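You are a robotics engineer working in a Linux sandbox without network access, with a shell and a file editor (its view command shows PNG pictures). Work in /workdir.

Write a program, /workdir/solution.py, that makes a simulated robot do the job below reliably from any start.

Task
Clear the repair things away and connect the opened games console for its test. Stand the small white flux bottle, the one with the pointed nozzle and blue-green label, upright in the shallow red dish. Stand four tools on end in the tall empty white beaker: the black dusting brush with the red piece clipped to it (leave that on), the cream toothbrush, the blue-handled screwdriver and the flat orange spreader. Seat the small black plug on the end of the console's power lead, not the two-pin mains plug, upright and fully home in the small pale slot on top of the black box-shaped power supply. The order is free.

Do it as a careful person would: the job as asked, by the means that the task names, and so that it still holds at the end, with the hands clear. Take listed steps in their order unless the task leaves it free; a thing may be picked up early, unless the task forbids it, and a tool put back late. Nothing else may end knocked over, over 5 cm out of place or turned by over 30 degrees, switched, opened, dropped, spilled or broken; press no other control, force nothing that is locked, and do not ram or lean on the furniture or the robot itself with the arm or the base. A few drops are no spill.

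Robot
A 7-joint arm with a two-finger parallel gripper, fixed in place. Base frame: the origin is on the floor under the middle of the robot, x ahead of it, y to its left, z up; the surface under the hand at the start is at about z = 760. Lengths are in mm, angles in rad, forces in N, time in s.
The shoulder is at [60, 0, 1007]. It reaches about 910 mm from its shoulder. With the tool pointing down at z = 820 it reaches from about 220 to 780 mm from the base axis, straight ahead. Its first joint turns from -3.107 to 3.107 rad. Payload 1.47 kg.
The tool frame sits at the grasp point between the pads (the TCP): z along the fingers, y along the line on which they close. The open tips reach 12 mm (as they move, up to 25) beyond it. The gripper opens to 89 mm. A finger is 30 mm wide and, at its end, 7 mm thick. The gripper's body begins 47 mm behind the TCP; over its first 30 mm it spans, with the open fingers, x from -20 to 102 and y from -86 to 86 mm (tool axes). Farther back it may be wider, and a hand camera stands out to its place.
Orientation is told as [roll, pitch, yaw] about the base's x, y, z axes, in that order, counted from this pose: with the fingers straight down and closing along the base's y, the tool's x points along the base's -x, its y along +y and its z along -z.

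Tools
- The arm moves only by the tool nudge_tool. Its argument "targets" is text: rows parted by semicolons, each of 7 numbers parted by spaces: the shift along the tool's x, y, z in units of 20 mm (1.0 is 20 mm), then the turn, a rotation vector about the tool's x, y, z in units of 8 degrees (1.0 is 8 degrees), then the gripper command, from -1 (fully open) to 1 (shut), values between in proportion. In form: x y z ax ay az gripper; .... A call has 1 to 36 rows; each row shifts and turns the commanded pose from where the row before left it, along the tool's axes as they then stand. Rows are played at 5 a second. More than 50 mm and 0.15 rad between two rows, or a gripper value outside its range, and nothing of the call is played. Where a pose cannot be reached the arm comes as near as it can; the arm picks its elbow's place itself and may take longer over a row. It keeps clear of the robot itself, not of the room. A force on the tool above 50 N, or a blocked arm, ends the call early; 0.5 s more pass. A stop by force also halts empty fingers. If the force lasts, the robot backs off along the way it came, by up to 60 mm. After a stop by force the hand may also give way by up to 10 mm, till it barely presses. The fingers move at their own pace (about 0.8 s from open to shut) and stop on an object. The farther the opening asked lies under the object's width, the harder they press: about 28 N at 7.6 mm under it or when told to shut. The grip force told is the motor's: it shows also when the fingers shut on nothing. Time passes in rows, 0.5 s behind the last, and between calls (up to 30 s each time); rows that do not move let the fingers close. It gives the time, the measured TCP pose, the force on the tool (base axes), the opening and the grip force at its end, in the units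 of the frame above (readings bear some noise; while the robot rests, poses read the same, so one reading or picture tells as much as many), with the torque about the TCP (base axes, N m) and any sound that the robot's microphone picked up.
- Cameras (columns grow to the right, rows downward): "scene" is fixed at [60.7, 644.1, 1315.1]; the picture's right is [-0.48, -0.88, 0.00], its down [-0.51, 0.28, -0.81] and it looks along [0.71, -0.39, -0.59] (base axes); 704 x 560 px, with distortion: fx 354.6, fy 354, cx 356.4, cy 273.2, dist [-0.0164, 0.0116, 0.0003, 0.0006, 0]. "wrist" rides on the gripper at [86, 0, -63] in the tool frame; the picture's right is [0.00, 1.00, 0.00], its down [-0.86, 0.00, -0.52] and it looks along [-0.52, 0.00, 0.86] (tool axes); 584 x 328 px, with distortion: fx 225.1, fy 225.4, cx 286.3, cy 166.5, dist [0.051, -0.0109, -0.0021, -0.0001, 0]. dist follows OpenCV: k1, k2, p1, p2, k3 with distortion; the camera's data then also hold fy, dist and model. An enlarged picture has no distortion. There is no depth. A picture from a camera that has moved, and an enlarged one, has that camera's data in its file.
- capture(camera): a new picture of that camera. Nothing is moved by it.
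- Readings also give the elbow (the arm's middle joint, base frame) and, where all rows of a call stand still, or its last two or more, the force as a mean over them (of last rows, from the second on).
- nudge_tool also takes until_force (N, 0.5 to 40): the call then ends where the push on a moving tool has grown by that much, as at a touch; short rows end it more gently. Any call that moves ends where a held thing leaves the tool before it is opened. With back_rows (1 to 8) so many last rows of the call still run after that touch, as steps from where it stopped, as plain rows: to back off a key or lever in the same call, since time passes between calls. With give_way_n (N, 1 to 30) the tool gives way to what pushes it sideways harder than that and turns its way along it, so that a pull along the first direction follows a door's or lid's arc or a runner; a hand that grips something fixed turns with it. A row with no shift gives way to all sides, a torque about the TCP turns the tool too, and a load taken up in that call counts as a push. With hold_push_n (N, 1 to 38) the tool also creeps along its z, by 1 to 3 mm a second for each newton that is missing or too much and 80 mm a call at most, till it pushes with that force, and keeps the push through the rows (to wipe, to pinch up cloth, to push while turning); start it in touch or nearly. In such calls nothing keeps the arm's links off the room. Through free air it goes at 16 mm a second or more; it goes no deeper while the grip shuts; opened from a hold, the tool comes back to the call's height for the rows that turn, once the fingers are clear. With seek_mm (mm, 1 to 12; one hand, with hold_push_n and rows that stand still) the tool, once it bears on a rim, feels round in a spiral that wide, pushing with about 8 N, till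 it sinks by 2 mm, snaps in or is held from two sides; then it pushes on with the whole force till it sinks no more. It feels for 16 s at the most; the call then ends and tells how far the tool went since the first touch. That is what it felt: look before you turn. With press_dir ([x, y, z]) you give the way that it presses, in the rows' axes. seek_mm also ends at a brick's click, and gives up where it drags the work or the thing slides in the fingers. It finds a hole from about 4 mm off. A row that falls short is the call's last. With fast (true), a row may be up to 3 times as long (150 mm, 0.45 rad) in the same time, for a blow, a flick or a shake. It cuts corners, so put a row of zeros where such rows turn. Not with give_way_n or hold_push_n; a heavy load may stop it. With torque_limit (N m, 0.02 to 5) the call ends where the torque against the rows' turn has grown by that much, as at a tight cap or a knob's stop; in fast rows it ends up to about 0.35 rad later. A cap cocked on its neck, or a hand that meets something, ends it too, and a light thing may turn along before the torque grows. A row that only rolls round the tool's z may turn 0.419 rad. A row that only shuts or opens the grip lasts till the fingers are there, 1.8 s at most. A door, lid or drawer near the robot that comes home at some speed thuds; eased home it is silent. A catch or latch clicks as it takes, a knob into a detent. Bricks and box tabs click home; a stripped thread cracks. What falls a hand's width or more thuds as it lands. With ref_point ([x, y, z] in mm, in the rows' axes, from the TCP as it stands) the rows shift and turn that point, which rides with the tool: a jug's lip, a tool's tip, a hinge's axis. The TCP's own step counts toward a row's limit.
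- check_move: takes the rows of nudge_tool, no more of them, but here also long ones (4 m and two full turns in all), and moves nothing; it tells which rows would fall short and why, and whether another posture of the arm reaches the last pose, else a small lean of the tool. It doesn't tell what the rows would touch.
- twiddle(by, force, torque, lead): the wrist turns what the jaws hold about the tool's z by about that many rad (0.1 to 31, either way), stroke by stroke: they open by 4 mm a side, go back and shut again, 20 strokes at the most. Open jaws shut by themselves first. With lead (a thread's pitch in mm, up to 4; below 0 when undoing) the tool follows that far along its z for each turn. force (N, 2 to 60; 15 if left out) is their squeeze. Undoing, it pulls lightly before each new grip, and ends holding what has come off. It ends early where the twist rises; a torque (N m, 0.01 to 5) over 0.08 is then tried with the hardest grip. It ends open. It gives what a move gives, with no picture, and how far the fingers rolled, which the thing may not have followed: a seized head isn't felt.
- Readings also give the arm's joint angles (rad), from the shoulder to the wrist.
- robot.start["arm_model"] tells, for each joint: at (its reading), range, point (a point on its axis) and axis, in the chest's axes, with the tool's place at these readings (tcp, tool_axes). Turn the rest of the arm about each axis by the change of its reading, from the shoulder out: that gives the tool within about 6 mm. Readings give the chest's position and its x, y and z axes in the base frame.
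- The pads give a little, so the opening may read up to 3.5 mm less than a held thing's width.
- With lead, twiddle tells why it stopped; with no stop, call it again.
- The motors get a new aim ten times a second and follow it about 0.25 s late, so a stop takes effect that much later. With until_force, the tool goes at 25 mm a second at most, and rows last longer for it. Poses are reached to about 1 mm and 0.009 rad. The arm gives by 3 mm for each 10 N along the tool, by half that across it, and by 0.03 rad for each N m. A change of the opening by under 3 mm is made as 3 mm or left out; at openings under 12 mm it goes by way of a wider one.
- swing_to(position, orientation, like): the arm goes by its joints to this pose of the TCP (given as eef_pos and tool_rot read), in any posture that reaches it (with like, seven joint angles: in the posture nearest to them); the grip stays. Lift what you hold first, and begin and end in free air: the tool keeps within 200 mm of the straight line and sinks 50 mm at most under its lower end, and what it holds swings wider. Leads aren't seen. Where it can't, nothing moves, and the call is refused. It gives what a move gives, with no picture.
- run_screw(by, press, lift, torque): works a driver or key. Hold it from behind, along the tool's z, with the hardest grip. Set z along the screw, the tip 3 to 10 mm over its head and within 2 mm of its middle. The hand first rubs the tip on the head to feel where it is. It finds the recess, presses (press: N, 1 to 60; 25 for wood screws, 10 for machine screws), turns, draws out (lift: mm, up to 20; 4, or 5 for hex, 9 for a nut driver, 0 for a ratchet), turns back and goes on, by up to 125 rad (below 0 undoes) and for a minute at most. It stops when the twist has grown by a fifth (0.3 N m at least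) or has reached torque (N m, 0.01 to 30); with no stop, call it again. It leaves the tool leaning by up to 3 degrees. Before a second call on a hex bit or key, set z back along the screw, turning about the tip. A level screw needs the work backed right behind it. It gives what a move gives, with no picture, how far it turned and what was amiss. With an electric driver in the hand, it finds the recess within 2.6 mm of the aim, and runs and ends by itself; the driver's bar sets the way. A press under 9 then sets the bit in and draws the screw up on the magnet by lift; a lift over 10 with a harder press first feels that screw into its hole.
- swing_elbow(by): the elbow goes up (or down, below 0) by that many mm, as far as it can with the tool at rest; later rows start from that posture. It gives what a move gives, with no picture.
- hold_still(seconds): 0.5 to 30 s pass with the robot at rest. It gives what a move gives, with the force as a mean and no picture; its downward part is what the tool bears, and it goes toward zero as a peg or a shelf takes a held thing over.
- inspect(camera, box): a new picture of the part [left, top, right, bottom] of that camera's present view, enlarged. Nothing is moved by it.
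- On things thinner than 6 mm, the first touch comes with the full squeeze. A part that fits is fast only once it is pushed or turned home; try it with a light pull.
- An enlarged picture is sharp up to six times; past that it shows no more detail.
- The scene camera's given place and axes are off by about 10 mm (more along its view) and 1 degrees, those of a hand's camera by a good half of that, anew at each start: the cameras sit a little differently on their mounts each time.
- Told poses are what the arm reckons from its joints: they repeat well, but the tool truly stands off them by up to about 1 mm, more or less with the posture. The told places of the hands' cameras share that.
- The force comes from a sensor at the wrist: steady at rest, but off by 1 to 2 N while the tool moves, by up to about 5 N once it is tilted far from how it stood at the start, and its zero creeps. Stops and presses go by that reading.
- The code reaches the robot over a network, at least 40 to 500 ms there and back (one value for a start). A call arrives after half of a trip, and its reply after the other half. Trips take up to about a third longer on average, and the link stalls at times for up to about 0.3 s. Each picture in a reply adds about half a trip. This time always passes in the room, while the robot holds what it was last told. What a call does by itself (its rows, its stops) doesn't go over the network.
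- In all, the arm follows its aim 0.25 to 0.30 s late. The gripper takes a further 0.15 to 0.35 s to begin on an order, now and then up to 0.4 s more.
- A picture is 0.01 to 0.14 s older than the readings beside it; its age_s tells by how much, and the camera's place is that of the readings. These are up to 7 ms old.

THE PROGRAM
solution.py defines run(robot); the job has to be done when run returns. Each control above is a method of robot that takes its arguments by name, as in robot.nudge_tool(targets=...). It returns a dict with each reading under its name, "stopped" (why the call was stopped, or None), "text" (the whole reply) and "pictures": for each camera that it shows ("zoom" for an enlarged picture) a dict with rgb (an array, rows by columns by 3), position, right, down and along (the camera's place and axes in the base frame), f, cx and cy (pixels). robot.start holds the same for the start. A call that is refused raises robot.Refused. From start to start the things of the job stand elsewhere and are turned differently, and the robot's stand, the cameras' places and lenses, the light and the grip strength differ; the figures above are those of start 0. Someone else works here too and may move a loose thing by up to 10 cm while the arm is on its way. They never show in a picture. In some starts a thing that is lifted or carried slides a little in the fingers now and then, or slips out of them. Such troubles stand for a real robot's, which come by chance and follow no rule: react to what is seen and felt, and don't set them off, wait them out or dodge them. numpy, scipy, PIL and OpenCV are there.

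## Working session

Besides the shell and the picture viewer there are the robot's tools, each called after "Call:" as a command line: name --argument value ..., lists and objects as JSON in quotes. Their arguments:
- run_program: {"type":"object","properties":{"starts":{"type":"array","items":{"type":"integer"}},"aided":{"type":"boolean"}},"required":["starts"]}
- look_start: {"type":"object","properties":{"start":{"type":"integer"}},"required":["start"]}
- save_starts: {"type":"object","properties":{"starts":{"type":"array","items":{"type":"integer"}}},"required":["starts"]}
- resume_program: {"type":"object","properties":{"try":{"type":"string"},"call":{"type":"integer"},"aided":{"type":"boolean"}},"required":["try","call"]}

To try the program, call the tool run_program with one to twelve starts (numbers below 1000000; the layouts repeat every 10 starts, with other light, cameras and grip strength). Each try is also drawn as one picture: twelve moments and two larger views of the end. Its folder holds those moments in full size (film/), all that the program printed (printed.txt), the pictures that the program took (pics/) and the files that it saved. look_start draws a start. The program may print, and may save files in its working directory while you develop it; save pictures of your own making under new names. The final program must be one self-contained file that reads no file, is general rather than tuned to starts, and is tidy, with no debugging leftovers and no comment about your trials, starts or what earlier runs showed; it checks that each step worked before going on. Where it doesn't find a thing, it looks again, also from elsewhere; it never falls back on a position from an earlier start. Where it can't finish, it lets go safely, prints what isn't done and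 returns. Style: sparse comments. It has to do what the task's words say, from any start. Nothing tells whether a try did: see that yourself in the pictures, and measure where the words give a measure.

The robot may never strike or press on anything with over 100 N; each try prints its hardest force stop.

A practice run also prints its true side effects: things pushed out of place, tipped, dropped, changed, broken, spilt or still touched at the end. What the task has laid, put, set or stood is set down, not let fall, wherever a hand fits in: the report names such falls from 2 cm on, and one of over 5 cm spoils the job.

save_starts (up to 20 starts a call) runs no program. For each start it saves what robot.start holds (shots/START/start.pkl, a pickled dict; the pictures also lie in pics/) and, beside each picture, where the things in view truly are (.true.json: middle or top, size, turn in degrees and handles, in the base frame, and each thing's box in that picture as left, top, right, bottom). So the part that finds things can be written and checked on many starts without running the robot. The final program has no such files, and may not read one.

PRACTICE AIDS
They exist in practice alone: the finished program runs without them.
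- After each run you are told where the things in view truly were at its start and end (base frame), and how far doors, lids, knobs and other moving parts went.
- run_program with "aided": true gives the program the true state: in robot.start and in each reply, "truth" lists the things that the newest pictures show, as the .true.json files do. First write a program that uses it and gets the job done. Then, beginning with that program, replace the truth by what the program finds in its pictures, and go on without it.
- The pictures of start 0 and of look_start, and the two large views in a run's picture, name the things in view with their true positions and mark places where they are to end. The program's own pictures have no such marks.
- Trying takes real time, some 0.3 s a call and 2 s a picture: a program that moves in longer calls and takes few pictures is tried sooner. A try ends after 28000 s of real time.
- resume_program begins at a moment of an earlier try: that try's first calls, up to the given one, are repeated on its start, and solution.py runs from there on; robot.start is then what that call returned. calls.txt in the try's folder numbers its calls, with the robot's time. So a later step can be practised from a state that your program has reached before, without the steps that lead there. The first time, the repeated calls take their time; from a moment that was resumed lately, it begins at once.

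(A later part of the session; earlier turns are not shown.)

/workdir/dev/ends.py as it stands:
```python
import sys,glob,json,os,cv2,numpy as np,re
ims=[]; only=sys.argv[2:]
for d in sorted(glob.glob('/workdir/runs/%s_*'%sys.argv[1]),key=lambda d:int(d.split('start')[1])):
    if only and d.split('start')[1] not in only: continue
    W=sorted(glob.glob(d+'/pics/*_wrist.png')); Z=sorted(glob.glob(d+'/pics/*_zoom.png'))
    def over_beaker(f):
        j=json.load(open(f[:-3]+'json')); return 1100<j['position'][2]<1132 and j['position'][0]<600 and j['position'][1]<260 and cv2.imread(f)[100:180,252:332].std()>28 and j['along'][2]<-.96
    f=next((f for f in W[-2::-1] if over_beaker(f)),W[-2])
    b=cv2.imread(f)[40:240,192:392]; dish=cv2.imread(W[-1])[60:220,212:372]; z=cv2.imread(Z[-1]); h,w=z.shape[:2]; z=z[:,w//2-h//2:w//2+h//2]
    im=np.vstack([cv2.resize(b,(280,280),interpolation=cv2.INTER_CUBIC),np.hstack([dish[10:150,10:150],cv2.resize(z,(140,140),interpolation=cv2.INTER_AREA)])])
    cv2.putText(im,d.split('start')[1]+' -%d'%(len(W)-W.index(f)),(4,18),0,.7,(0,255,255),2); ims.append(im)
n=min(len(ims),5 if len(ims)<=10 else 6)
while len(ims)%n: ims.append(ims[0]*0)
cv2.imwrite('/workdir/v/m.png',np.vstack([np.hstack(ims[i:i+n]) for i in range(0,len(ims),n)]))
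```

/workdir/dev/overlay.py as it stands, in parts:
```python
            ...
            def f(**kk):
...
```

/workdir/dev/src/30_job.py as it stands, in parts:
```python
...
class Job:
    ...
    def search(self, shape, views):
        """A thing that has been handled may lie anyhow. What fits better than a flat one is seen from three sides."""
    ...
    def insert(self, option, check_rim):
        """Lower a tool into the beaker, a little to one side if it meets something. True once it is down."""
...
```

Call:
run_program --starts '[100,101,102,103,104,105,106,107,108,109]'

```text
start 100: the program ran to its end; ended at 406 s after 237 calls; force stops 0; side effects: none; picture: runs/047_start100/film.png
truly, at the start (base frame, mm): flux bottle middle [560.0, 663.0, 803.0], turned -145.0 degrees; screw dish top [740.0, 110.0, 764.0], turned -90.0 degrees; dusting brush middle [868.0, 241.0, 769.0], turned -81.0 degrees; water beaker middle [460.0, 138.0, 825.0], turned -8.0 degrees; toothbrush middle [349.0, 53.0, 767.0], turned -104.0 degrees; torx screwdriver middle [401.0, 537.0, 767.0], turned -45.0 degrees; paste spreader middle [378.0, 388.0, 764.0], turned -8.0 degrees; console lead plug middle [738.0, 277.0, 771.0], turned -89.0 degrees; console power supply middle [610.0, 255.0, 784.0], turned 180.0 degrees
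truly, at the end (base frame, mm): flux bottle middle [739.0, 111.0, 807.0], turned 94.0 degrees; screw dish top [740.0, 110.0, 764.0], turned -90.0 degrees; dusting brush middle [459.0, 135.0, 829.0], turned -150.0 degrees; water beaker middle [460.0, 138.0, 825.0], turned -8.0 degrees; toothbrush middle [432.0, 157.0, 877.0], turned -172.0 degrees; torx screwdriver middle [435.0, 142.0, 829.0], turned 2.0 degrees; console lead plug middle [671.0, 263.0, 818.0], turned -95.0 degrees; console power supply middle [610.0, 255.0, 784.0], turned 180.0 degrees; flux bottle nozzle cap middle [739.0, 111.0, 861.0], turned 94.0 degrees; soldering station power key middle [690.0, 28.0, 846.0], slid to -0.0 (shut 0.0, open 2.0); temperature dial middle [732.0, -24.0, 853.0], turned to -120.0 degrees (shut -120.0, open 120.0); soldering station middle [720.0, 0.0, 802.0], turned -90.0 degrees; screw dish middle [740.0, 110.0, 770.0], turned -90.0 degrees; practice board middle [655.0, 155.0, 770.0], turned -90.0 degrees; soldering iron lead middle [580.0, -6.0, 769.0]; 12 V key middle [570.0, 258.0, 810.0], slid to -0.0 (shut 0.0, open 2.0)
truly, parts that move: 12 V key slides from 0 (shut) to 2 (open) mm: -0 at the start, -0 to -0 on the way, -0 at the end; resistor box lid turns from 0 (shut) to 105 (open) degrees: -0 at the start, -0 to -0 on the way, -0 at the end; near box latch turns from 0 (shut) to 90 (open) degrees: -0 at the start, -0 to -0 on the way, -0 at the end; cooling fan rotor turns from 0 (shut) to 360 (open) degrees: -0 at the start, -0.1 to -0 on the way, -0.1 at the end; soldering station power key slides from 0 (shut) to 2 (open) mm: -0 at the start, -0 to -0 on the way, -0 at the end; temperature dial turns from -120 (shut) to 120 (open) degrees: -120 at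 the start, -120 to -120 on the way, -120 at the end; brass wool slides from 0 (shut) to 12 (open) mm: -0 at the start, -0 to -0 on the way, -0 at the end
Trouble: the flux bottle slipped out of the fingers.
All done.

start 101: the program ran to its end; ended at 348 s after 194 calls; force stops 0; side effects: none; picture: runs/047_start101/film.png
truly, at the start (base frame, mm): flux bottle middle [543.0, 535.0, 803.0], turned -104.0 degrees; screw dish top [690.0, -90.0, 764.0], turned -90.0 degrees; dusting brush middle [818.0, 41.0, 769.0], turned -81.0 degrees; water beaker middle [402.0, -281.0, 825.0], turned 127.0 degrees; toothbrush middle [318.0, 20.0, 767.0], turned 154.0 degrees; torx screwdriver middle [447.0, 290.0, 767.0], turned -109.0 degrees; paste spreader middle [394.0, -136.0, 764.0], turned 18.0 degrees; console lead plug middle [688.0, 77.0, 771.0], turned -89.0 degrees; console power supply middle [560.0, 55.0, 784.0], turned 180.0 degrees; alcohol bottle cap middle [524.0, 272.0, 924.0], turned -88.0 degrees
truly, at the end (base frame, mm): flux bottle middle [690.0, -89.0, 807.0], turned -179.0 degrees; screw dish top [690.0, -90.0, 764.0], turned -90.0 degrees; dusting brush middle [407.0, -296.0, 830.0], turned -155.0 degrees; water beaker middle [402.0, -281.0, 825.0], turned 127.0 degrees; toothbrush middle [403.0, -320.0, 858.0], turned 89.0 degrees; console lead plug middle [621.0, 63.0, 818.0], turned -93.0 degrees; console power supply middle [560.0, 55.0, 784.0], turned 180.0 degrees; flux bottle nozzle cap middle [690.0, -89.0, 861.0], turned -179.0 degrees; soldering station power key middle [640.0, -172.0, 846.0], slid to -0.0 (shut 0.0, open 2.0); temperature dial middle [682.0, -224.0, 853.0], turned to -120.0 degrees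 (shut -120.0, open 120.0); soldering station middle [670.0, -200.0, 802.0], turned -90.0 degrees; practice board middle [605.0, -45.0, 770.0], turned -90.0 degrees; screw dish middle [690.0, -90.0, 770.0], turned -90.0 degrees; 12 V key middle [520.0, 58.0, 810.0], slid to -0.0 (shut 0.0, open 2.0); power brick cord middle [695.0, 115.0, 793.0]; soldering iron lead middle [530.0, -206.0, 769.0]
truly, parts that move: resistor box lid turns from 0 (shut) to 105 (open) degrees: -0 at the start, -0 to -0 on the way, -0 at the end; near box latch turns from 0 (shut) to 90 (open) degrees: -0 at the start, -0 to -0 on the way, -0 at the end; 12 V key slides from 0 (shut) to 2 (open) mm: -0 at the start, -0 to -0 on the way, -0 at the end; cooling fan rotor turns from 0 (shut) to 360 (open) degrees: -0 at the start, -0 to -0 on the way, 0 at the end; soldering station power key slides from 0 (shut) to 2 (open) mm: -0 at the start, -0 to -0 on the way, -0 at the end; temperature dial turns from -120 (shut) to 120 (open) degrees: -120 at the start, -120 to -120 on the way, -120 at the end; brass wool slides from 0 (shut) to 12 (open) mm: -0 at the start, -0 to -0 on the way, -0 at the end
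All done.

start 102: the program ran to its end; ended at 415 s after 242 calls; force stops 0; side effects: none; picture: runs/047_start102/film.png
truly, at the start (base frame, mm): flux bottle middle [373.0, 487.0, 803.0], turned -122.0 degrees; screw dish top [740.0, 60.0, 764.0], turned -90.0 degrees; dusting brush middle [868.0, 191.0, 769.0], turned -81.0 degrees; water beaker middle [358.0, -92.0, 825.0], turned -53.0 degrees; toothbrush middle [410.0, 155.0, 767.0], turned -90.0 degrees; torx screwdriver middle [373.0, 607.0, 767.0], turned 110.0 degrees; paste spreader middle [301.0, 346.0, 764.0], turned -87.0 degrees; console lead plug middle [738.0, 227.0, 771.0], turned -89.0 degrees; console power supply middle [610.0, 205.0, 784.0], turned 180.0 degrees; soldering iron lead middle [580.0, -56.0, 769.0]; soldering station power key middle [690.0, -22.0, 846.0], slid to -0.0 (shut 0.0, open 2.0); 12 V key middle [570.0, 208.0, 810.0], slid to -0.0 (shut 0.0, open 2.0)
truly, at the end (base frame, mm): flux bottle middle [739.0, 60.0, 807.0], turned -114.0 degrees; screw dish top [740.0, 60.0, 764.0], turned -90.0 degrees; dusting brush middle [356.0, -88.0, 826.0], turned -112.0 degrees; water beaker middle [358.0, -92.0, 825.0], turned -52.0 degrees; toothbrush middle [394.0, -96.0, 857.0], turned 176.0 degrees; torx screwdriver middle [352.0, -98.0, 818.0], turned 143.0 degrees; paste spreader middle [385.0, -107.0, 827.0], turned 163.0 degrees; console lead plug middle [671.0, 213.0, 818.0], turned -95.0 degrees; console power supply middle [610.0, 205.0, 784.0], turned 180.0 degrees; flux bottle nozzle cap middle [739.0, 60.0, 861.0], turned -114.0 degrees; soldering station power key middle [690.0, -22.0, 846.0], slid to -0.0 (shut 0.0, open 2.0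); temperature dial middle [732.0, -74.0, 853.0], turned to -120.0 degrees (shut -120.0, open 120.0); soldering station middle [720.0, -50.0, 802.0], turned -90.0 degrees; practice board middle [655.0, 105.0, 770.0], turned -90.0 degrees; screw dish middle [740.0, 60.0, 770.0], turned -90.0 degrees; 12 V key middle [570.0, 208.0, 810.0], slid to -0.0 (shut 0.0, open 2.0)
truly, parts that move: soldering station power key slides from 0 (shut) to 2 (open) mm: -0 at the start, -0 to -0 on the way, -0 at the end; 12 V key slides from 0 (shut) to 2 (open) mm: -0 at the start, -0 to -0 on the way, -0 at the end; temperature dial turns from -120 (shut) to 120 (open) degrees: -120 at the start, -120 to -120 on the way, -120 at the end; brass wool slides from 0 (shut) to 12 (open) mm: -0 at the start, -0 to -0 on the way, -0 at the end; cooling fan rotor turns from 0 (shut) to 360 (open) degrees: -0 at the start, -0.1 to -0 on the way, -0.1 at the end; resistor box lid turns from 0 (shut) to 105 (open) degrees: -0 at the start, -0 to -0 on the way, -0 at the end; near box latch turns from 0 (shut) to 90 (open) degrees: -0 at the start, -0 to -0 on the way, -0 at the end
All done.

start 103: the program ran to its end; ended at 328 s after 199 calls; force stops 0; side effects: none; picture: runs/047_start103/film.png
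truly, at the start (base frame, mm): flux bottle middle [442.0, 741.0, 803.0], turned -156.0 degrees; screw dish top [690.0, 110.0, 764.0], turned -90.0 degrees; dusting brush middle [818.0, 241.0, 769.0], turned -81.0 degrees; water beaker middle [364.0, -119.0, 825.0], turned -103.0 degrees; toothbrush middle [366.0, 493.0, 767.0], turned 37.0 degrees; torx screwdriver middle [406.0, 348.0, 767.0], turned -75.0 degrees; paste spreader middle [289.0, 133.0, 764.0], turned -111.0 degrees; console lead plug middle [688.0, 277.0, 771.0], turned -89.0 degrees; console power supply middle [560.0, 255.0, 784.0], turned 180.0 degrees; 12 V key middle [520.0, 258.0, 810.0], slid to -0.0 (shut 0.0, open 2.0); alcohol bottle cap middle [524.0, 472.0, 924.0], turned -89.0 degrees
truly, at the end (base frame, mm): flux bottle middle [689.0, 108.0, 807.0], turned 115.0 degrees; screw dish top [690.0, 110.0, 764.0], turned -90.0 degrees; dusting brush middle [368.0, -123.0, 827.0], turned -161.0 degrees; water beaker middle [364.0, -119.0, 825.0], turned -103.0 degrees; toothbrush middle [364.0, -156.0, 857.0], turned 90.0 degrees; console lead plug middle [621.0, 263.0, 818.0], turned -94.0 degrees; console power supply middle [560.0, 255.0, 784.0], turned 180.0 degrees; flux bottle nozzle cap middle [689.0, 108.0, 861.0], turned 115.0 degrees; soldering station power key middle [640.0, 28.0, 846.0], slid to -0.0 (shut 0.0, open 2.0); temperature dial middle [682.0, -24.0, 853.0], turned to -120.0 degrees (shut -120.0, open 120.0); soldering station middle [670.0, 0.0, 802.0], turned -90.0 degrees; practice board middle [605.0, 155.0, 770.0], turned -90.0 degrees; screw dish middle [690.0, 110.0, 770.0], turned -90.0 degrees; 12 V key middle [520.0, 258.0, 810.0], slid to -0.0 (shut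 0.0, open 2.0); case screw middle [791.0, 128.0, 763.0], turned -85.0 degrees; power brick cord middle [694.0, 314.0, 790.0]
truly, parts that move: 12 V key slides from 0 (shut) to 2 (open) mm: -0 at the start, -0 to -0 on the way, -0 at the end; resistor box lid turns from 0 (shut) to 105 (open) degrees: -0 at the start, -0 to -0 on the way, -0 at the end; cooling fan rotor turns from 0 (shut) to 360 (open) degrees: -0 at the start, -0.3 to -0 on the way, -0.3 at the end; soldering station power key slides from 0 (shut) to 2 (open) mm: -0 at the start, -0 to -0 on the way, -0 at the end; temperature dial turns from -120 (shut) to 120 (open) degrees: -120 at the start, -120 to -120 on the way, -120 at the end; fume extractor key slides from 0 (shut) to 2 (open) mm: -0 at the start, -0 to -0 on the way, -0 at the end; brass wool slides from 0 (shut) to 12 (open) mm: -0 at the start, -0 to -0 on the way, -0 at the end; near box latch turns from 0 (shut) to 90 (open) degrees: -0 at the start, -0 to -0 on the way, -0 at the end
All done.

start 104: the program ran to its end; ended at 425 s after 268 calls; force stops 0; side effects: none; picture: runs/047_start104/film.png
truly, at the start (base frame, mm): flux bottle middle [505.0, 557.0, 803.0], turned 111.0 degrees; screw dish top [690.0, 110.0, 764.0], turned -90.0 degrees; dusting brush middle [818.0, 241.0, 769.0], turned -81.0 degrees; water beaker middle [371.0, 43.0, 825.0], turned 10.0 degrees; toothbrush middle [309.0, 340.0, 767.0], turned 162.0 degrees; torx screwdriver middle [420.0, 539.0, 767.0], turned -53.0 degrees; paste spreader middle [257.0, 131.0, 764.0], turned 79.0 degrees; console lead plug middle [688.0, 277.0, 771.0], turned -89.0 degrees; console power supply middle [560.0, 255.0, 784.0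], turned 180.0 degrees; alcohol bottle cap middle [524.0, 472.0, 924.0], turned -89.0 degrees; 12 V key middle [520.0, 258.0, 810.0], slid to -0.0 (shut 0.0, open 2.0); isopropyl alcohol bottle middle [524.0, 472.0, 844.0], turned -89.0 degrees
truly, at the end (base frame, mm): flux bottle middle [689.0, 111.0, 807.0], turned 66.0 degrees; screw dish top [690.0, 110.0, 764.0], turned -90.0 degrees; dusting brush middle [379.0, 37.0, 827.0], turned -129.0 degrees; water beaker middle [371.0, 43.0, 825.0], turned 10.0 degrees; toothbrush middle [343.0, 56.0, 850.0], turned 38.0 degrees; console lead plug middle [621.0, 263.0, 818.0], turned -94.0 degrees; console power supply middle [560.0, 255.0, 784.0], turned 180.0 degrees; flux bottle nozzle cap middle [689.0, 111.0, 861.0], turned 66.0 degrees; soldering station power key middle [640.0, 28.0, 846.0], slid to -0.0 (shut 0.0, open 2.0); temperature dial middle [682.0, -24.0, 853.0], turned to -120.0 degrees (shut -120.0, open 120.0); soldering station middle [670.0, 0.0, 802.0], turned -90.0 degrees; screw dish middle [690.0, 110.0, 770.0], turned -90.0 degrees; practice board middle [605.0, 155.0, 770.0], turned -90.0 degrees; case screw middle [783.0, 133.0, 763.0], turned -80.0 degrees; soldering iron middle [657.0, -115.0, 800.0], turned 0.0 degrees; soldering iron lead middle [530.0, -6.0, 769.0]
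truly, parts that move: 12 V key slides from 0 (shut) to 2 (open) mm: -0 at the start, -0 to -0 on the way, -0 at the end; resistor box lid turns from 0 (shut) to 105 (open) degrees: -0 at the start, -0 to -0 on the way, -0 at the end; cooling fan rotor turns from 0 (shut) to 360 (open) degrees: -0 at the start, -0 to -0 on the way, -0 at the end; soldering station power key slides from 0 (shut) to 2 (open) mm: -0 at the start, -0 to -0 on the way, -0 at the end; temperature dial turns from -120 (shut) to 120 (open) degrees: -120 at the start, -120 to -120 on the way, -120 at the end; fume extractor key slides from 0 (shut) to 2 (open) mm: -0 at the start, -0 to -0 on the way, -0 at the end; brass wool slides from 0 (shut) to 12 (open) mm: -0 at the start, -0 to -0 on the way, -0 at the end
Trouble: the spreader slipped out of the fingers.
All done.

start 105: the program ran to its end; ended at 507 s after 284 calls; force stops 0; side effects: none; picture: runs/047_start105/film.png
truly, at the start (base frame, mm): flux bottle middle [425.0, 401.0, 803.0], turned 120.0 degrees; screw dish top [690.0, 160.0, 764.0], turned -90.0 degrees; dusting brush middle [818.0, 291.0, 769.0], turned -81.0 degrees; water beaker middle [329.0, -84.0, 825.0], turned 106.0 degrees; toothbrush middle [313.0, 612.0, 767.0], turned 141.0 degrees; torx screwdriver middle [381.0, 760.0, 767.0], turned 145.0 degrees; paste spreader middle [298.0, 420.0, 764.0], turned -122.0 degrees; console lead plug middle [688.0, 327.0, 771.0], turned -89.0 degrees; console power supply middle [560.0, 305.0, 784.0], turned 180.0 degrees; flux bottle nozzle cap middle [425.0, 401.0, 857.0], turned 120.0 degrees; 12 V key middle [520.0, 308.0, 810.0], slid to -0.0 (shut 0.0, open 2.0)
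truly, at the end (base frame, mm): flux bottle middle [688.0, 159.0, 807.0], turned 138.0 degrees; screw dish top [690.0, 160.0, 764.0], turned -90.0 degrees; dusting brush middle [326.0, -84.0, 826.0], turned -165.0 degrees; water beaker middle [321.0, -83.0, 825.0], turned 95.0 degrees; toothbrush middle [313.0, -115.0, 854.0], turned 79.0 degrees; console lead plug middle [621.0, 313.0, 818.0], turned -94.0 degrees; console power supply middle [560.0, 305.0, 784.0], turned -180.0 degrees; flux bottle nozzle cap middle [688.0, 159.0, 861.0], turned 138.0 degrees; soldering station power key middle [640.0, 78.0, 846.0], slid to -0.0 (shut 0.0, open 2.0); temperature dial middle [682.0, 26.0, 853.0], turned to -120.0 degrees (shut -120.0, open 120.0); soldering station middle [670.0, 50.0, 802.0], turned -90.0 degrees; practice board middle [605.0, 205.0, 770.0], turned -90.0 degrees; screw dish middle [690.0, 160.0, 770.0], turned -90.0 degrees; 12 V key middle [520.0, 308.0, 810.0], slid to -0.0 (shut 0.0, open 2.0); power brick cord middle [694.0, 364.0, 791.0]; soldering iron lead middle [530.0, 44.0, 769.0]
truly, parts that move: 12 V key slides from 0 (shut) to 2 (open) mm: -0 at the start, -0 to -0 on the way, -0 at the end; resistor box lid turns from 0 (shut) to 105 (open) degrees: -0 at the start, -0 to -0 on the way, -0 at the end; cooling fan rotor turns from 0 (shut) to 360 (open) degrees: -0 at the start, -0.2 to -0 on the way, -0.2 at the end; soldering station power key slides from 0 (shut) to 2 (open) mm: -0 at the start, -0 to -0 on the way, -0 at the end; temperature dial turns from -120 (shut) to 120 (open) degrees: -120 at the start, -120 to -120 on the way, -120 at the end; fume extractor key slides from 0 (shut) to 2 (open) mm: -0 at the start, -0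 to -0 on the way, -0 at the end; brass wool slides from 0 (shut) to 12 (open) mm: -0 at the start, -0 to -0 on the way, -0 at the end; near box latch turns from 0 (shut) to 90 (open) degrees: -0 at the start, -0 to -0 on the way, -0 at the end
Trouble: the brush slipped out of the fingers.
All done.

start 106: the program ran to its end; ended at 438 s after 239 calls; force stops 0; side effects: none; picture: runs/047_start106/film.png
truly, at the start (base frame, mm): flux bottle middle [375.0, 545.0, 803.0], turned 111.0 degrees; screw dish top [690.0, 160.0, 764.0], turned -90.0 degrees; dusting brush middle [818.0, 291.0, 769.0], turned -81.0 degrees; water beaker middle [390.0, -61.0, 825.0], turned 47.0 degrees; toothbrush middle [285.0, 356.0, 767.0], turned 155.0 degrees; torx screwdriver middle [335.0, 715.0, 767.0], turned 142.0 degrees; paste spreader middle [411.0, 202.0, 764.0], turned 79.0 degrees; console lead plug middle [688.0, 327.0, 771.0], turned -89.0 degrees; console power supply middle [560.0, 305.0, 784.0], turned 180.0 degrees; flux bottle nozzle cap middle [375.0, 545.0, 857.0], turned 111.0 degrees; alcohol bottle cap middle [524.0, 522.0, 924.0], turned -89.0 degrees; isopropyl alcohol bottle middle [524.0, 522.0, 844.0], turned -89.0 degrees
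truly, at the end (base frame, mm): flux bottle middle [690.0, 160.0, 807.0], turned 81.0 degrees; screw dish top [690.0, 160.0, 764.0], turned -90.0 degrees; dusting brush middle [402.0, -71.0, 829.0], turned -136.0 degrees; water beaker middle [390.0, -61.0, 825.0], turned 47.0 degrees; toothbrush middle [419.0, -83.0, 856.0], turned 180.0 degrees; torx screwdriver middle [390.0, -64.0, 818.0], turned -18.0 degrees; console lead plug middle [621.0, 313.0, 818.0], turned -95.0 degrees; console power supply middle [560.0, 305.0, 784.0], turned 180.0 degrees; flux bottle nozzle cap middle [690.0, 160.0, 861.0], turned 81.0 degrees; soldering station power key middle [640.0, 78.0, 846.0], slid to -0.0 (shut 0.0, open 2.0); temperature dial middle [682.0, 26.0, 853.0], turned to -120.0 degrees (shut -120.0, open 120.0); soldering station middle [670.0, 50.0, 802.0], turned -90.0 degrees; screw dish middle [690.0, 160.0, 770.0], turned -90.0 degrees; practice board middle [605.0, 205.0, 770.0], turned -90.0 degrees; soldering iron lead middle [530.0, 44.0, 769.0]; soldering iron middle [657.0, -65.0, 800.0], turned 0.0 degrees
truly, parts that move: 12 V key slides from 0 (shut) to 2 (open) mm: -0 at the start, -0 to -0 on the way, -0 at the end; near box latch turns from 0 (shut) to 90 (open) degrees: -0 at the start, -0 to -0 on the way, -0 at the end; resistor box lid turns from 0 (shut) to 105 (open) degrees: -0 at the start, -0 to -0 on the way, -0 at the end; cooling fan rotor turns from 0 (shut) to 360 (open) degrees: -0 at the start, -0 to -0 on the way, 0 at the end; soldering station power key slides from 0 (shut) to 2 (open) mm: -0 at the start, -0 to -0 on the way, -0 at the end; temperature dial turns from -120 (shut) to 120 (open) degrees: -120 at the start, -120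 to -120 on the way, -120 at the end; fume extractor key slides from 0 (shut) to 2 (open) mm: -0 at the start, -0 to -0 on the way, -0 at the end; brass wool slides from 0 (shut) to 12 (open) mm: -0 at the start, -0 to -0 on the way, -0 at the end
Trouble: the spreader slipped out of the fingers.
All done.

start 107: the program ran to its end; ended at 465 s after 277 calls; force stops 0; side effects: none; picture: runs/047_start107/film.png
truly, at the start (base frame, mm): flux bottle middle [420.0, 344.0, 803.0], turned -152.0 degrees; screw dish top [690.0, 60.0, 764.0], turned -90.0 degrees; dusting brush middle [818.0, 191.0, 769.0], turned -81.0 degrees; water beaker middle [394.0, -167.0, 825.0], turned 83.0 degrees; toothbrush middle [339.0, 367.0, 767.0], turned 105.0 degrees; torx screwdriver middle [368.0, 596.0, 767.0], turned -123.0 degrees; paste spreader middle [400.0, 185.0, 764.0], turned -92.0 degrees; console lead plug middle [688.0, 227.0, 771.0], turned -89.0 degrees; console power supply middle [560.0, 205.0, 784.0], turned 180.0 degrees; alcohol bottle cap middle [524.0, 422.0, 924.0], turned -88.0 degrees; flux bottle nozzle cap middle [420.0, 344.0, 857.0], turned -152.0 degrees; isopropyl alcohol bottle middle [524.0, 422.0, 844.0], turned -88.0 degrees; 12 V key middle [520.0, 208.0, 810.0], slid to -0.0 (shut 0.0, open 2.0)
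truly, at the end (base frame, mm): flux bottle middle [690.0, 61.0, 807.0], turned 178.0 degrees; screw dish top [690.0, 60.0, 764.0], turned -90.0 degrees; dusting brush middle [393.0, -161.0, 827.0], turned -21.0 degrees; water beaker middle [393.0, -167.0, 825.0], turned 84.0 degrees; toothbrush middle [401.0, -132.0, 857.0], turned -105.0 degrees; console lead plug middle [621.0, 214.0, 818.0], turned -95.0 degrees; console power supply middle [560.0, 205.0, 784.0], turned -180.0 degrees; flux bottle nozzle cap middle [690.0, 61.0, 861.0], turned 178.0 degrees; soldering station power key middle [640.0, -22.0, 846.0], slid to -0.0 (shut 0.0, open 2.0); temperature dial middle [682.0, -74.0, 853.0], turned to -120.0 degrees (shut -120.0, open 120.0); soldering station middle [670.0, -50.0, 802.0], turned -90.0 degrees; screw dish middle [690.0, 60.0, 770.0], turned -90.0 degrees; practice board middle [605.0, 105.0, 770.0], turned -90.0 degrees; soldering iron middle [657.0, -165.0, 800.0], turned 0.0 degrees; soldering iron lead middle [530.0, -56.0, 769.0]; soldering iron stand middle [650.0, -165.0, 783.0], turned -90.0 degrees
truly, parts that move: 12 V key slides from 0 (shut) to 2 (open) mm: -0 at the start, -0 to -0 on the way, -0 at the end; resistor box lid turns from 0 (shut) to 105 (open) degrees: -0 at the start, -0 to -0 on the way, -0 at the end; near box latch turns from 0 (shut) to 90 (open) degrees: -0 at the start, -0 to -0 on the way, -0 at the end; cooling fan rotor turns from 0 (shut) to 360 (open) degrees: -0 at the start, -0.3 to -0 on the way, -0.3 at the end; soldering station power key slides from 0 (shut) to 2 (open) mm: -0 at the start, -0 to -0 on the way, -0 at the end; temperature dial turns from -120 (shut) to 120 (open) degrees: -120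 at the start, -120 to -120 on the way, -120 at the end; brass wool slides from 0 (shut) to 12 (open) mm: -0 at the start, -0 to -0 on the way, -0 at the end
Trouble: the plug slipped out of the fingers.
All done.

start 108: the program ran to its end; ended at 407 s after 225 calls; force stops 0; side effects: none; picture: runs/047_start108/film.png
truly, at the start (base frame, mm): flux bottle middle [394.0, 472.0, 803.0], turned -59.0 degrees; screw dish top [690.0, 110.0, 764.0], turned -90.0 degrees; dusting brush middle [818.0, 241.0, 769.0], turned -81.0 degrees; water beaker middle [298.0, -4.0, 825.0], turned -169.0 degrees; toothbrush middle [286.0, 418.0, 767.0], turned 110.0 degrees; torx screwdriver middle [443.0, 699.0, 767.0], turned 49.0 degrees; paste spreader middle [331.0, 239.0, 764.0], turned -146.0 degrees; console lead plug middle [688.0, 277.0, 771.0], turned -89.0 degrees; console power supply middle [560.0, 255.0, 784.0], turned 180.0 degrees; 12 V key middle [520.0, 258.0, 810.0], slid to -0.0 (shut 0.0, open 2.0); alcohol bottle cap middle [524.0, 472.0, 924.0], turned -88.0 degrees; flux bottle nozzle cap middle [394.0, 472.0, 857.0], turned -59.0 degrees; soldering station power key middle [640.0, 28.0, 846.0], slid to -0.0 (shut 0.0, open 2.0); practice board middle [605.0, 155.0, 770.0], turned -90.0 degrees; soldering iron lead middle [530.0, -6.0, 769.0]; isopropyl alcohol bottle middle [524.0, 472.0, 844.0], turned -88.0 degrees
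truly, at the end (base frame, mm): flux bottle middle [689.0, 111.0, 807.0], turned -90.0 degrees; screw dish top [690.0, 110.0, 764.0], turned -90.0 degrees; dusting brush middle [302.0, -7.0, 826.0], turned -128.0 degrees; water beaker middle [297.0, -7.0, 825.0], turned -172.0 degrees; toothbrush middle [327.0, -24.0, 855.0], turned 159.0 degrees; console lead plug middle [621.0, 263.0, 818.0], turned -95.0 degrees; console power supply middle [560.0, 255.0, 784.0], turned -180.0 degrees; flux bottle nozzle cap middle [689.0, 111.0, 861.0], turned -90.0 degrees; soldering station power key middle [640.0, 28.0, 846.0], slid to -0.0 (shut 0.0, open 2.0); temperature dial middle [682.0, -24.0, 853.0], turned to -120.0 degrees (shut -120.0, open 120.0); soldering station middle [670.0, 0.0, 802.0], turned -90.0 degrees; screw dish middle [690.0, 110.0, 770.0], turned -90.0 degrees; practice board middle [605.0, 155.0, 770.0], turned -90.0 degrees; 12 V key middle [520.0, 258.0, 810.0], slid to -0.0 (shut 0.0, open 2.0); soldering iron lead middle [530.0, -6.0, 769.0]; soldering iron middle [657.0, -115.0, 800.0], turned 0.0 degrees
truly, parts that move: 12 V key slides from 0 (shut) to 2 (open) mm: -0 at the start, -0 to -0 on the way, -0 at the end; soldering station power key slides from 0 (shut) to 2 (open) mm: -0 at the start, -0 to -0 on the way, -0 at the end; resistor box lid turns from 0 (shut) to 105 (open) degrees: -0 at the start, -0 to -0 on the way, -0 at the end; cooling fan rotor turns from 0 (shut) to 360 (open) degrees: -0 at the start, -0.2 to -0 on the way, -0.2 at the end; temperature dial turns from -120 (shut) to 120 (open) degrees: -120 at the start, -120 to -120 on the way, -120 at the end; brass wool slides from 0 (shut) to 12 (open) mm: -0 at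 the start, -0 to -0 on the way, -0 at the end; near box latch turns from 0 (shut) to 90 (open) degrees: -0 at the start, -0 to -0 on the way, -0 at the end
All done.

start 109: the program ran to its end; ended at 377 s after 226 calls; force stops 0; side effects: none; picture: runs/047_start109/film.png
truly, at the start (base frame, mm): flux bottle middle [357.0, 640.0, 803.0], turned 113.0 degrees; screw dish top [690.0, 60.0, 764.0], turned -90.0 degrees; dusting brush middle [818.0, 191.0, 769.0], turned -81.0 degrees; water beaker middle [354.0, -125.0, 825.0], turned -86.0 degrees; toothbrush middle [268.0, 211.0, 767.0], turned -122.0 degrees; torx screwdriver middle [419.0, 496.0, 767.0], turned 132.0 degrees; paste spreader middle [308.0, 372.0, 764.0], turned 79.0 degrees; console lead plug middle [688.0, 227.0, 771.0], turned -89.0 degrees; console power supply middle [560.0, 205.0, 784.0], turned 180.0 degrees; soldering station power key middle [640.0, -22.0, 846.0], slid to -0.0 (shut 0.0, open 2.0); soldering iron lead middle [530.0, -56.0, 769.0]; temperature dial middle [682.0, -74.0, 853.0], turned to -120.0 degrees (shut -120.0, open 120.0); soldering iron middle [657.0, -165.0, 800.0], turned 0.0 degrees; 12 V key middle [520.0, 208.0, 810.0], slid to -0.0 (shut 0.0, open 2.0); soldering station middle [670.0, -50.0, 802.0], turned -90.0 degrees; practice board middle [605.0, 105.0, 770.0], turned -90.0 degrees
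truly, at the end (base frame, mm): flux bottle middle [690.0, 60.0, 807.0], turned 39.0 degrees; screw dish top [690.0, 60.0, 764.0], turned -90.0 degrees; dusting brush middle [355.0, -125.0, 829.0], turned -51.0 degrees; water beaker middle [354.0, -125.0, 825.0], turned -86.0 degrees; toothbrush middle [390.0, -134.0, 857.0], turned 159.0 degrees; console lead plug middle [621.0, 214.0, 818.0], turned -95.0 degrees; console power supply middle [561.0, 205.0, 784.0], turned -180.0 degrees; flux bottle nozzle cap middle [690.0, 60.0, 861.0], turned 39.0 degrees; soldering station power key middle [640.0, -22.0, 846.0], slid to -0.0 (shut 0.0, open 2.0); temperature dial middle [682.0, -74.0, 853.0], turned to -120.0 degrees (shut -120.0, open 120.0); soldering station middle [670.0, -50.0, 802.0], turned -90.0 degrees; practice board middle [605.0, 105.0, 770.0], turned -90.0 degrees; screw dish middle [690.0, 60.0, 770.0], turned -90.0 degrees; 12 V key middle [521.0, 208.0, 810.0], slid to -0.0 (shut 0.0, open 2.0); power brick cord middle [693.0, 265.0, 797.0]; soldering iron lead middle [530.0, -56.0, 769.0]
truly, parts that move: soldering station power key slides from 0 (shut) to 2 (open) mm: -0 at the start, -0 to -0 on the way, -0 at the end; temperature dial turns from -120 (shut) to 120 (open) degrees: -120 at the start, -120 to -120 on the way, -120 at the end; 12 V key slides from 0 (shut) to 2 (open) mm: -0 at the start, -0 to -0 on the way, -0 at the end; brass wool slides from 0 (shut) to 12 (open) mm: -0 at the start, -0 to -0 on the way, -0 at the end; cooling fan rotor turns from 0 (shut) to 360 (open) degrees: -0 at the start, -0.1 to -0 on the way, -0.1 at the end; resistor box lid turns from 0 (shut) to 105 (open) degrees: -0 at the start, -0 to -0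 on the way, -0 at the end; near box latch turns from 0 (shut) to 90 (open) degrees: -0 at the start, -0 to -0 on the way, -0 at the end
All done.
```

```bash
cd /workdir; python3 dev/ends.py 047; grep -n -i "trouble\|Traceback" runs/047_*/log.txt | cut -c1-160; cat dev/rl.sh
```

```text
runs/047_start100/log.txt:230:  pick TROUBLE the flux bottle slipped out of the fingers
runs/047_start100/log.txt:231:  stand_bottle TROUBLE the flux bottle slipped out of the fingers
runs/047_start104/log.txt:58:  pick TROUBLE the spreader slipped out of the fingers
runs/047_start104/log.txt:59:  stand_tool TROUBLE the spreader slipped out of the fingers
runs/047_start105/log.txt:154:  pick TROUBLE the brush slipped out of the fingers
runs/047_start105/log.txt:155:  stand_tool TROUBLE the brush slipped out of the fingers
runs/047_start106/log.txt:52:  pick TROUBLE the spreader slipped out of the fingers
runs/047_start106/log.txt:53:  stand_tool TROUBLE the spreader slipped out of the fingers
runs/047_start107/log.txt:246:  pick TROUBLE the plug slipped out of the fingers
runs/047_start107/log.txt:247:  seat_plug TROUBLE the plug slipped out of the fingers
#!/bin/bash
# compact log of handling
grep -v -E "swing|find\((beaker|dish|power|spre|screwd|tooth|flux)|look v|check \[|rim_c|camera_e|REVIEW|FREE_H|check_beaker|stand_tool TR" /workdir/runs/$1/log.txt | sed -E 's/ qNone//; s/ +/ /g; s/np.float64//g; s/ q\[[^]]*\]//; s/\.0,/,/g; s/\.0\]/]/g; s/ \[[0-9.]*s\]$//; s/stopped in row [0-9]*: the //; s/force on the tool changed.*//' | cut -c1-${2:-170}
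```

View /workdir/v/m.png

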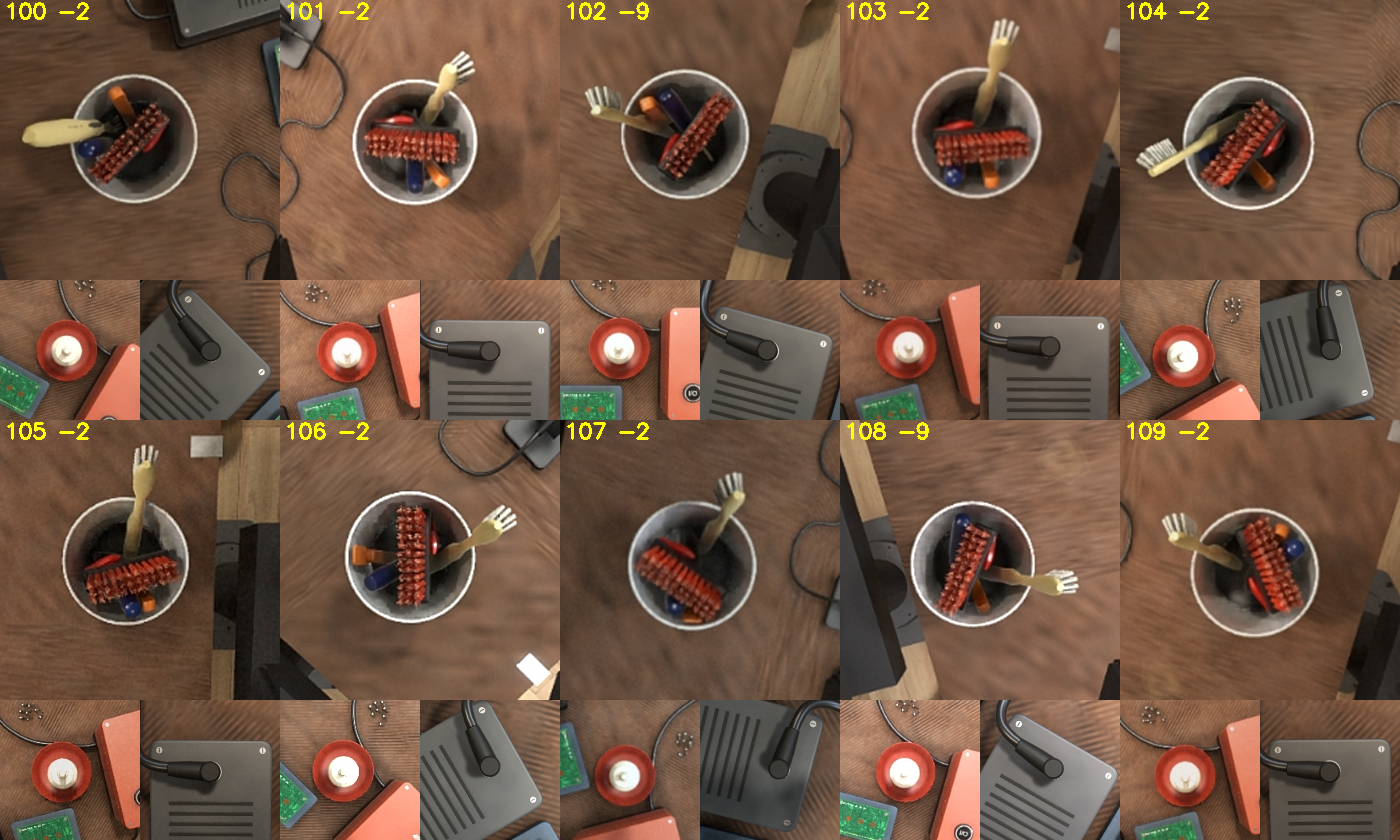

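```bash
cd /workdir; dev/rl.sh 047_start100 | awk '/STAND_TOOL  toothbrush/{f=1} f' | head -50; cat > dev/resid.py <<'E'
import re,glob,sys,numpy as np
for d in sorted(sum([glob.glob('/workdir/runs/%s_*/log.txt'%r) for r in sys.argv[1:]],[])):
    L=open(d).read().split('\n'); out=[]
    for i,l in enumerate(L):
        if l.startswith('STAND_TOOL'): name=l.split()[1]
        if 'chose opt' in l and 'goal' in l: gz=float(re.search(r'opt \[([^\]]*)\]',l).group(1).split()[2]); drop=float(re.search(r'drop (\S+)',l).group(1)); n=0
        if 'nudge!' in l and 'STOP' in l: n=globals().get('n',0)+1
        if l.startswith('  insert(') and 'True' in l.split('->')[1]:
            k=max(j for j in range(i) if 'nudge!' in L[j]); z=float(re.search(r'\[([^\]]*)\]',L[k]).group(1).split()[2])
            out.append('%s %+.0f(d%.0f,%d)'%(name[:3],z-gz,drop,n))
    print(d.split('/')[3],*out)
E
python3 dev/resid.py 043 044 047
```

```text
043_start80 spr -0(d7,0) scr +1(d7,0) bru -0(d19,0) too -0(d0,1)
043_start81 spr +0(d7,0) scr +3(d0,1) bru +1(d25,0) too +1(d0,1)
043_start82 spr +0(d7,0) scr +3(d0,1) bru -0(d19,0) too -1(d0,1)
043_start83 spr +0(d7,0) too +5(d0,1) scr +2(d7,4)
043_start84 spr +1(d7,0) scr -2(d7,0) bru -0(d19,0) too +4(d0,1)
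043_start85 spr +0(d15,0) scr +3(d7,1) bru +0(d25,0) too -1(d0,1)
043_start86 spr +0(d15,0) scr +2(d7,0) bru -1(d25,0) too +0(d0,1)
043_start87 spr -1(d15,0) scr +3(d0,1) bru +1(d25,0) too +2(d0,1)
043_start88 spr +0(d15,0) scr +4(d0,1) bru +0(d19,0) too -0(d0,1)
043_start89 spr +0(d7,0) scr +3(d0,1) bru -0(d19,0) too +0(d0,1)
044_start83 spr +0(d7,0) scr +4(d0,1) bru -1(d19,0) too +2(d0,1)
044_start90 spr +2(d15,0) scr -0(d7,0) bru +1(d19,0) too +1(d0,1)
044_start91 spr +1(d7,0) scr +5(d0,1) bru -0(d25,0) too -1(d0,1)
044_start92 spr +1(d7,0) scr +2(d0,1) bru +0(d19,1) too -2(d0,1)
044_start93 spr +0(d7,0) scr +3(d0,1) bru +1(d19,1) too +1(d0,1)
044_start94 spr +0(d7,0) scr +4(d0,1) bru +0(d19,0) too -0(d0,1)
044_start95 spr +0(d15,0) bru +1(d19,0) too +3(d0,1)
044_start96 spr -0(d15,0) scr -0(d15,0) bru -1(d25,0) too +0(d0,1)
044_start97 spr -1(d15,0) scr +2(d0,1) bru +0(d19,0) too +1(d0,1)
044_start98 spr +1(d15,0) scr +3(d0,1) bru +0(d19,1) too +2(d0,1)
044_start99 spr +1(d7,0) scr -1(d7,0) bru +5(d19,1) too -1(d0,1)
047_start100 spr +0(d7,0) scr -1(d7,0) bru -0(d19,0) too +24(d0,1)
047_start101 spr +0(d7,0) scr +6(d0,1) bru +0(d19,0) too +0(d0,1)
047_start102 spr +0(d7,0) scr +4(d0,1) bru +0(d25,0) too -1(d0,1)
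047_start103 spr +0(d7,0) scr +3(d0,1) bru +0(d19,0) too +1(d0,1)
047_start104 spr -0(d7,0) scr -1(d7,0) bru -0(d19,0) too -1(d0,1)
047_start105 spr +0(d15,0) scr +11(d0,1) bru -1(d25,0) too -1(d0,4)
047_start106 spr +0(d15,0) scr -0(d7,0) bru +0(d25,0) too -0(d0,1)
047_start107 spr -3(d0,0) scr +3(d0,1) bru -0(d25,0) too +2(d0,1)
047_start108 spr -0(d15,0) scr +4(d0,1) bru +1(d19,1) too -2(d0,1)
047_start109 spr +0(d7,0) scr +3(d0,1) bru -1(d19,0) too -1(d0,1)
```

```bash
cd /workdir; dev/rl.sh 047_start100 | awk '/STAND_TOOL +toothbrush/{f=1} f' | head -40; echo; dev/rl.sh 047_start105 | awk '/STAND_TOOL +toothbrush/{f=1} f' | grep -A30 BRING | head -40; sed -n '/def measure_load/,/def check_dish/p' dev/src/30_job.py
```

```text
STAND_TOOL toothbrush (#200)
 direct/turning [(2.8), (0.1)]
PICK toothbrush (#200)
 #201 t348 nudge [ 714.7 153.2 1000.9] F[0.2 0.1 0.7] gap 47.5
 chose opt [331.4 -18.5 789.8] z[ 0.17 0.69 -0.71] cost 2.8 grip[66. 0. 1.5] face 0.0 dir 180 (45, 0, 0) of 99 no. 0
 #207 t360 nudge!4.5 [326.7 -41.2 846.3] F[-0.4 -0.2 0.6] gap 47.5
 #208 t362 nudge!3.5 [330.4 -23.5 803.7] F[-0.5 0. 0.6] gap 47.5
 #209 t364 nudge!2.5 [333.5 -19.5 789.5] F[-0.5 -0.2 0.5] gap 47.5
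 #210 t366 nudge [332.8 -19. 789.4] F[-0.4 -0.4 0.5] gap 14.0
 close_on(opt [332.1 -18.5 789.8] z[ 0.17 0.69 -0.71] cost 2.5 grip[66. 0. 1.5] face 0.0 dir 180 (45, 0, 0)) -> True
 #212 t368 nudge [322.7 -60.3 892.5] F[-0.6 -0.2 0.6] gap 14.0
 pick(toothbrush) -> opt [332.1 -18.5 789.8] z[ 0.17 0.69 -0.71] cost 2.5 grip[66. 0. 1.5] face 0.0 dir 180 (45, 0, 0)
BRING beaker (#212)
 load toothbrush@[370.1 99.8 994.7] yaw -74 pitch -21 sc 0.65 moved [ 0. 0.3 -0. ] turned 0.4 
 chose opt [452.2 184.1 929.5] z[-0.31 -0.67 -0.67] cost 0.1 goal [-17. 13.8 98. ] drop 0 side 480 c0.0 of 357 no. 0
 bring(beaker) -> opt [452.2 184.1 929.5] z[-0.31 -0.67 -0.67] cost 0.1 goal [-17. 13.8 98. ] drop 0 side 480 c0.0
 #220 t378 nudge!3.5 [ 445.8 195.3 1058.4] F[0.1 0.3 0.2] gap 14.0
 #221 t386 nudge!2.5 [450.3 189.3 989.8] F[0. 0.2 0.2] gap 14.0
 #223 t388 nudge!3.5 [450.9 186.3 966.6] F[0.3 0.5 0.3] gap 14.0
 #224 t390 nudge!2.5 [450.8 186.9 953.1] F[0.3 0.4 1.5] gap 14.0 STOP 
 #225 t391 nudge [451.1 186.8 954. ] F[0.4 0.4 0. ] gap 14.0
 insert(opt [452.2 184.1 929.5] z[-0.31 -0.67 -0.67] cost 0.1 goal [-17. 13.8 98. ] drop 0 side 480 c0.0) -> True
 #226 t392 nudge [451. 186.9 954. ] F[0.2 0.5 0.4] gap 27.5
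 #227 t394 nudge [464.8 217. 994.1] F[-0.1 0.1 0. ] gap 27.5
 #228 t395 nudge [ 465. 216.2 1034.9] F[0.2 0.3 0.2] gap 27.5
 #229 t397 nudge [ 465. 216.3 1034.4] F[0.5 0.6 0.3] gap 88.8
 barrel_centre(v44 [669.9 255.5 827. ]) -> [670.3 254.8 827. ]
 ring_centre(v44 [669.9 255.5 808. ]) -> None
 check_socket() -> [plug]
 check_dish() -> [flux bottle]

BRING beaker (#218)
 load toothbrush@[ 232.6 -81.5 1008.9] yaw 89 pitch 5 sc 0.40 moved [-0.1 -1.6 0. ] turned 2.2 
 chose opt [ 334.7 -136.3 935.4] z[-0.42 0.8 -0.44] cost 0.2 goal [ -9.5 -18.9 98. ] drop 0 side 465 c0.0 of 248 no. 0
 bring(beaker) -> opt [ 334.7 -136.3 935.4] z[-0.42 0.8 -0.44] cost 0.2 goal [ -9.5 -18.9 98. ] drop 0 side 465 c0.0
 #226 t418 nudge!3.5 [ 331.1 -147.7 1064.2] F[-0.3 0.7 -0.6] gap 10.0
 #227 t419 nudge!2.5 [ 331. -146.7 1057.9] F[-0.1 0.5 0.4] gap 10.0 STOP 
 #228 t420 nudge [ 330.8 -146.9 1059. ] F[-0.4 0.7 -0.5] gap 10.0
 #229 t421 nudge!3.5 [ 329.6 -150.1 1063.3] F[ 0.1 1. -0.8] gap 10.0
 #230 t423 nudge!2.5 [ 329.4 -148.6 1057.3] F[-0.1 0.5 0.4] gap 10.0 STOP 
 #231 t424 nudge [ 329.5 -149.9 1058.1] F[ 0.1 0.7 -0.5] gap 10.0
 #232 t425 nudge!3.5 [ 334.2 -146.3 1063.1] F[ 0.1 0.9 -0.7] gap 10.0
 #233 t427 nudge!2.5 [ 334.3 -145. 1058.3] F[-0.3 0.7 0.6] gap 10.0 STOP 
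 #234 t428 nudge [ 334.3 -145.5 1059.6] F[-0.1 0.7 -0.4] gap 10.0
 #235 t429 nudge!3.5 [ 333.5 -152.4 1062.9] F[-0.3 0.7 -0.5] gap 10.0
 #236 t434 nudge!2.5 [ 335.1 -149.6 1030.6] F[-0.3 0.5 1.2] gap 10.0 STOP 
 #237 t435 nudge [ 334.8 -149.5 1031.5] F[-0.3 0.6 -0.4] gap 10.0
 #238 t436 nudge!3.5 [ 330.3 -142.3 1036.7] F[-0.1 0.3 -0.3] gap 10.0
 #239 t438 nudge!2.5 [ 331. -142.5 1032.2] F[-0.1 0.2 0.5] gap 10.0 STOP 
 #240 t439 nudge [ 330.2 -142.1 1033.5] F[-0.2 0.4 -0.2] gap 10.0
 #241 t440 nudge!3.5 [ 327. -146.4 1037.1] F[-0.3 0.9 -0.3] gap 10.0
 #242 t442 nudge!2.5 [ 327.3 -146. 1030.8] F[0. 0.6 0.6] gap 10.0 STOP 
 #243 t443 nudge [ 327.2 -146. 1031.8] F[-0.1 1. -0.5] gap 10.0
 #244 t445 nudge!3.5 [ 335.9 -141. 1037.2] F[ 0. 0.1 -0.4] gap 10.0
 #245 t446 nudge!2.5 [ 336.1 -140.7 1032.5] F[0. 0. 0.4] gap 10.0 STOP 
 #246 t447 nudge [ 335.7 -141.2 1034. ] F[-0.3 0.4 -0.5] gap 10.0
 insert(opt [ 334.7 -136.3 935.4] z[-0.42 0.8 -0.44] cost 0.2 goal [ -9.5 -18.9 98. ] drop 0 side 465 c0.0) -> False
 #247 t449 nudge [ 331.7 -151.2 1093. ] F[-0.2 0.6 -0.6] gap 10.0
BRING beaker (#247)
 load toothbrush@[ 415.5 -37.6 1009. ] yaw -60 pitch 5 sc 0.44 moved [-0. 1.8 -0. ] turned 0.7 
 chose opt [ 314.2 -138.3 934.7] z[ 0.01 0.91 -0.42] cost 0.1 goal [ -6.5 -18.1 98.1] drop 0 side 465 c0.0 of 240 no. 0
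 bring(beaker) -> opt [ 314.2 -138.3 934.7] z[ 0.01 0.91 -0.42] cost 0.1 goal [ -6.5 -18.1 98.1] drop 0 side 465 c0.0
 #258 t463 nudge!3.5 [ 310.8 -150.5 1063.6] F[-0.4 0.6 -0.5] gap 10.0
 #259 t467 nudge!2.5 [ 311.4 -146.8 1032.5] F[-0.1 0.4 0.7] gap 10.0 STOP 
 #260 t468 nudge [ 311.5 -146.8 1033.4] F[-0.2 0.7 -0.4] gap 10.0
 #261 t469 nudge!3.5 [ 309.2 -147.6 1038.1] F[-0.3 0.9 -0.4] gap 10.0
 #262 t471 nudge!2.5 [ 309.3 -147.6 1032.2] F[-0.1 0.4 0.7] gap 10.0 STOP 
 #263 t472 nudge [ 309.2 -147.5 1032.9] F[-0.2 0.7 -0.5] gap 10.0
 #264 t473 nudge!3.5 [ 314.6 -147.8 1038.1] F[-0.2 0.9 -0.3] gap 10.0
 #265 t475 nudge!2.5 [ 314.7 -147.6 1032.4] F[0. 0.7 0.9] gap 10.0 STOP 
 #266 t476 nudge [ 314.5 -147.4 1033.4] F[-0.1 0.6 -0.5] gap 10.0
    def measure_load(self, view):
        """Correct the way that a tool points in the fingers."""
        arm = self.arm
        told = arm.carried()
        if told.shape in TOOLS:
            seen = refine(told, [view], (3, 1.5, .7), told.axes.T[1:2], told.axes.T[2:], arm.grip.point)
            if seen.score > .3:
                arm.load = seen.held(arm.p, arm.axes)

    def check_beaker(self):
        """The tools that stand in the beaker. Also notes where they take up room."""
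        for _ in range(2):
            was = self.known(BEAKER).place
            view = self.look_down(was + BEAKER_HEIGHT * UP, 240)
            if apart(self.locate(BEAKER, view).place, was) < 20:
                break
        grid = np.mgrid[-48:49:3, -48:49:3, 48:136:6].reshape(3, -1).T.astype(float)
        radius = np.hypot(grid[:, 0], grid[:, 1])
        shown = {shape: (view.sample(colour, self.things[BEAKER].place + grid) > .5) & (radius < BEAKER_RADIUS)
                 for shape, colour in TOOLS.items()}
        inside = {shape for shape, cells in shown.items()
                  if cells[grid[:, 2] > 125].mean() > (.04 if shape is BRUSH else .002)}
        self.crowd = grid[(shown[SPREADER] | shown[SCREWDRIVER]) & (grid[:, 2] < 66 + 1.6 * radius)]
        self.bench.contents = grid[shown[BRUSH] & (grid[:, 2] > 100) & (BRUSH in inside)]
        self.bench.beaker_top = BEAKER_HEIGHT + (65 if TOOTHBRUSH in inside | self.stowed else 8)
        return inside - set(self.things)

    def check_dish(self):
```

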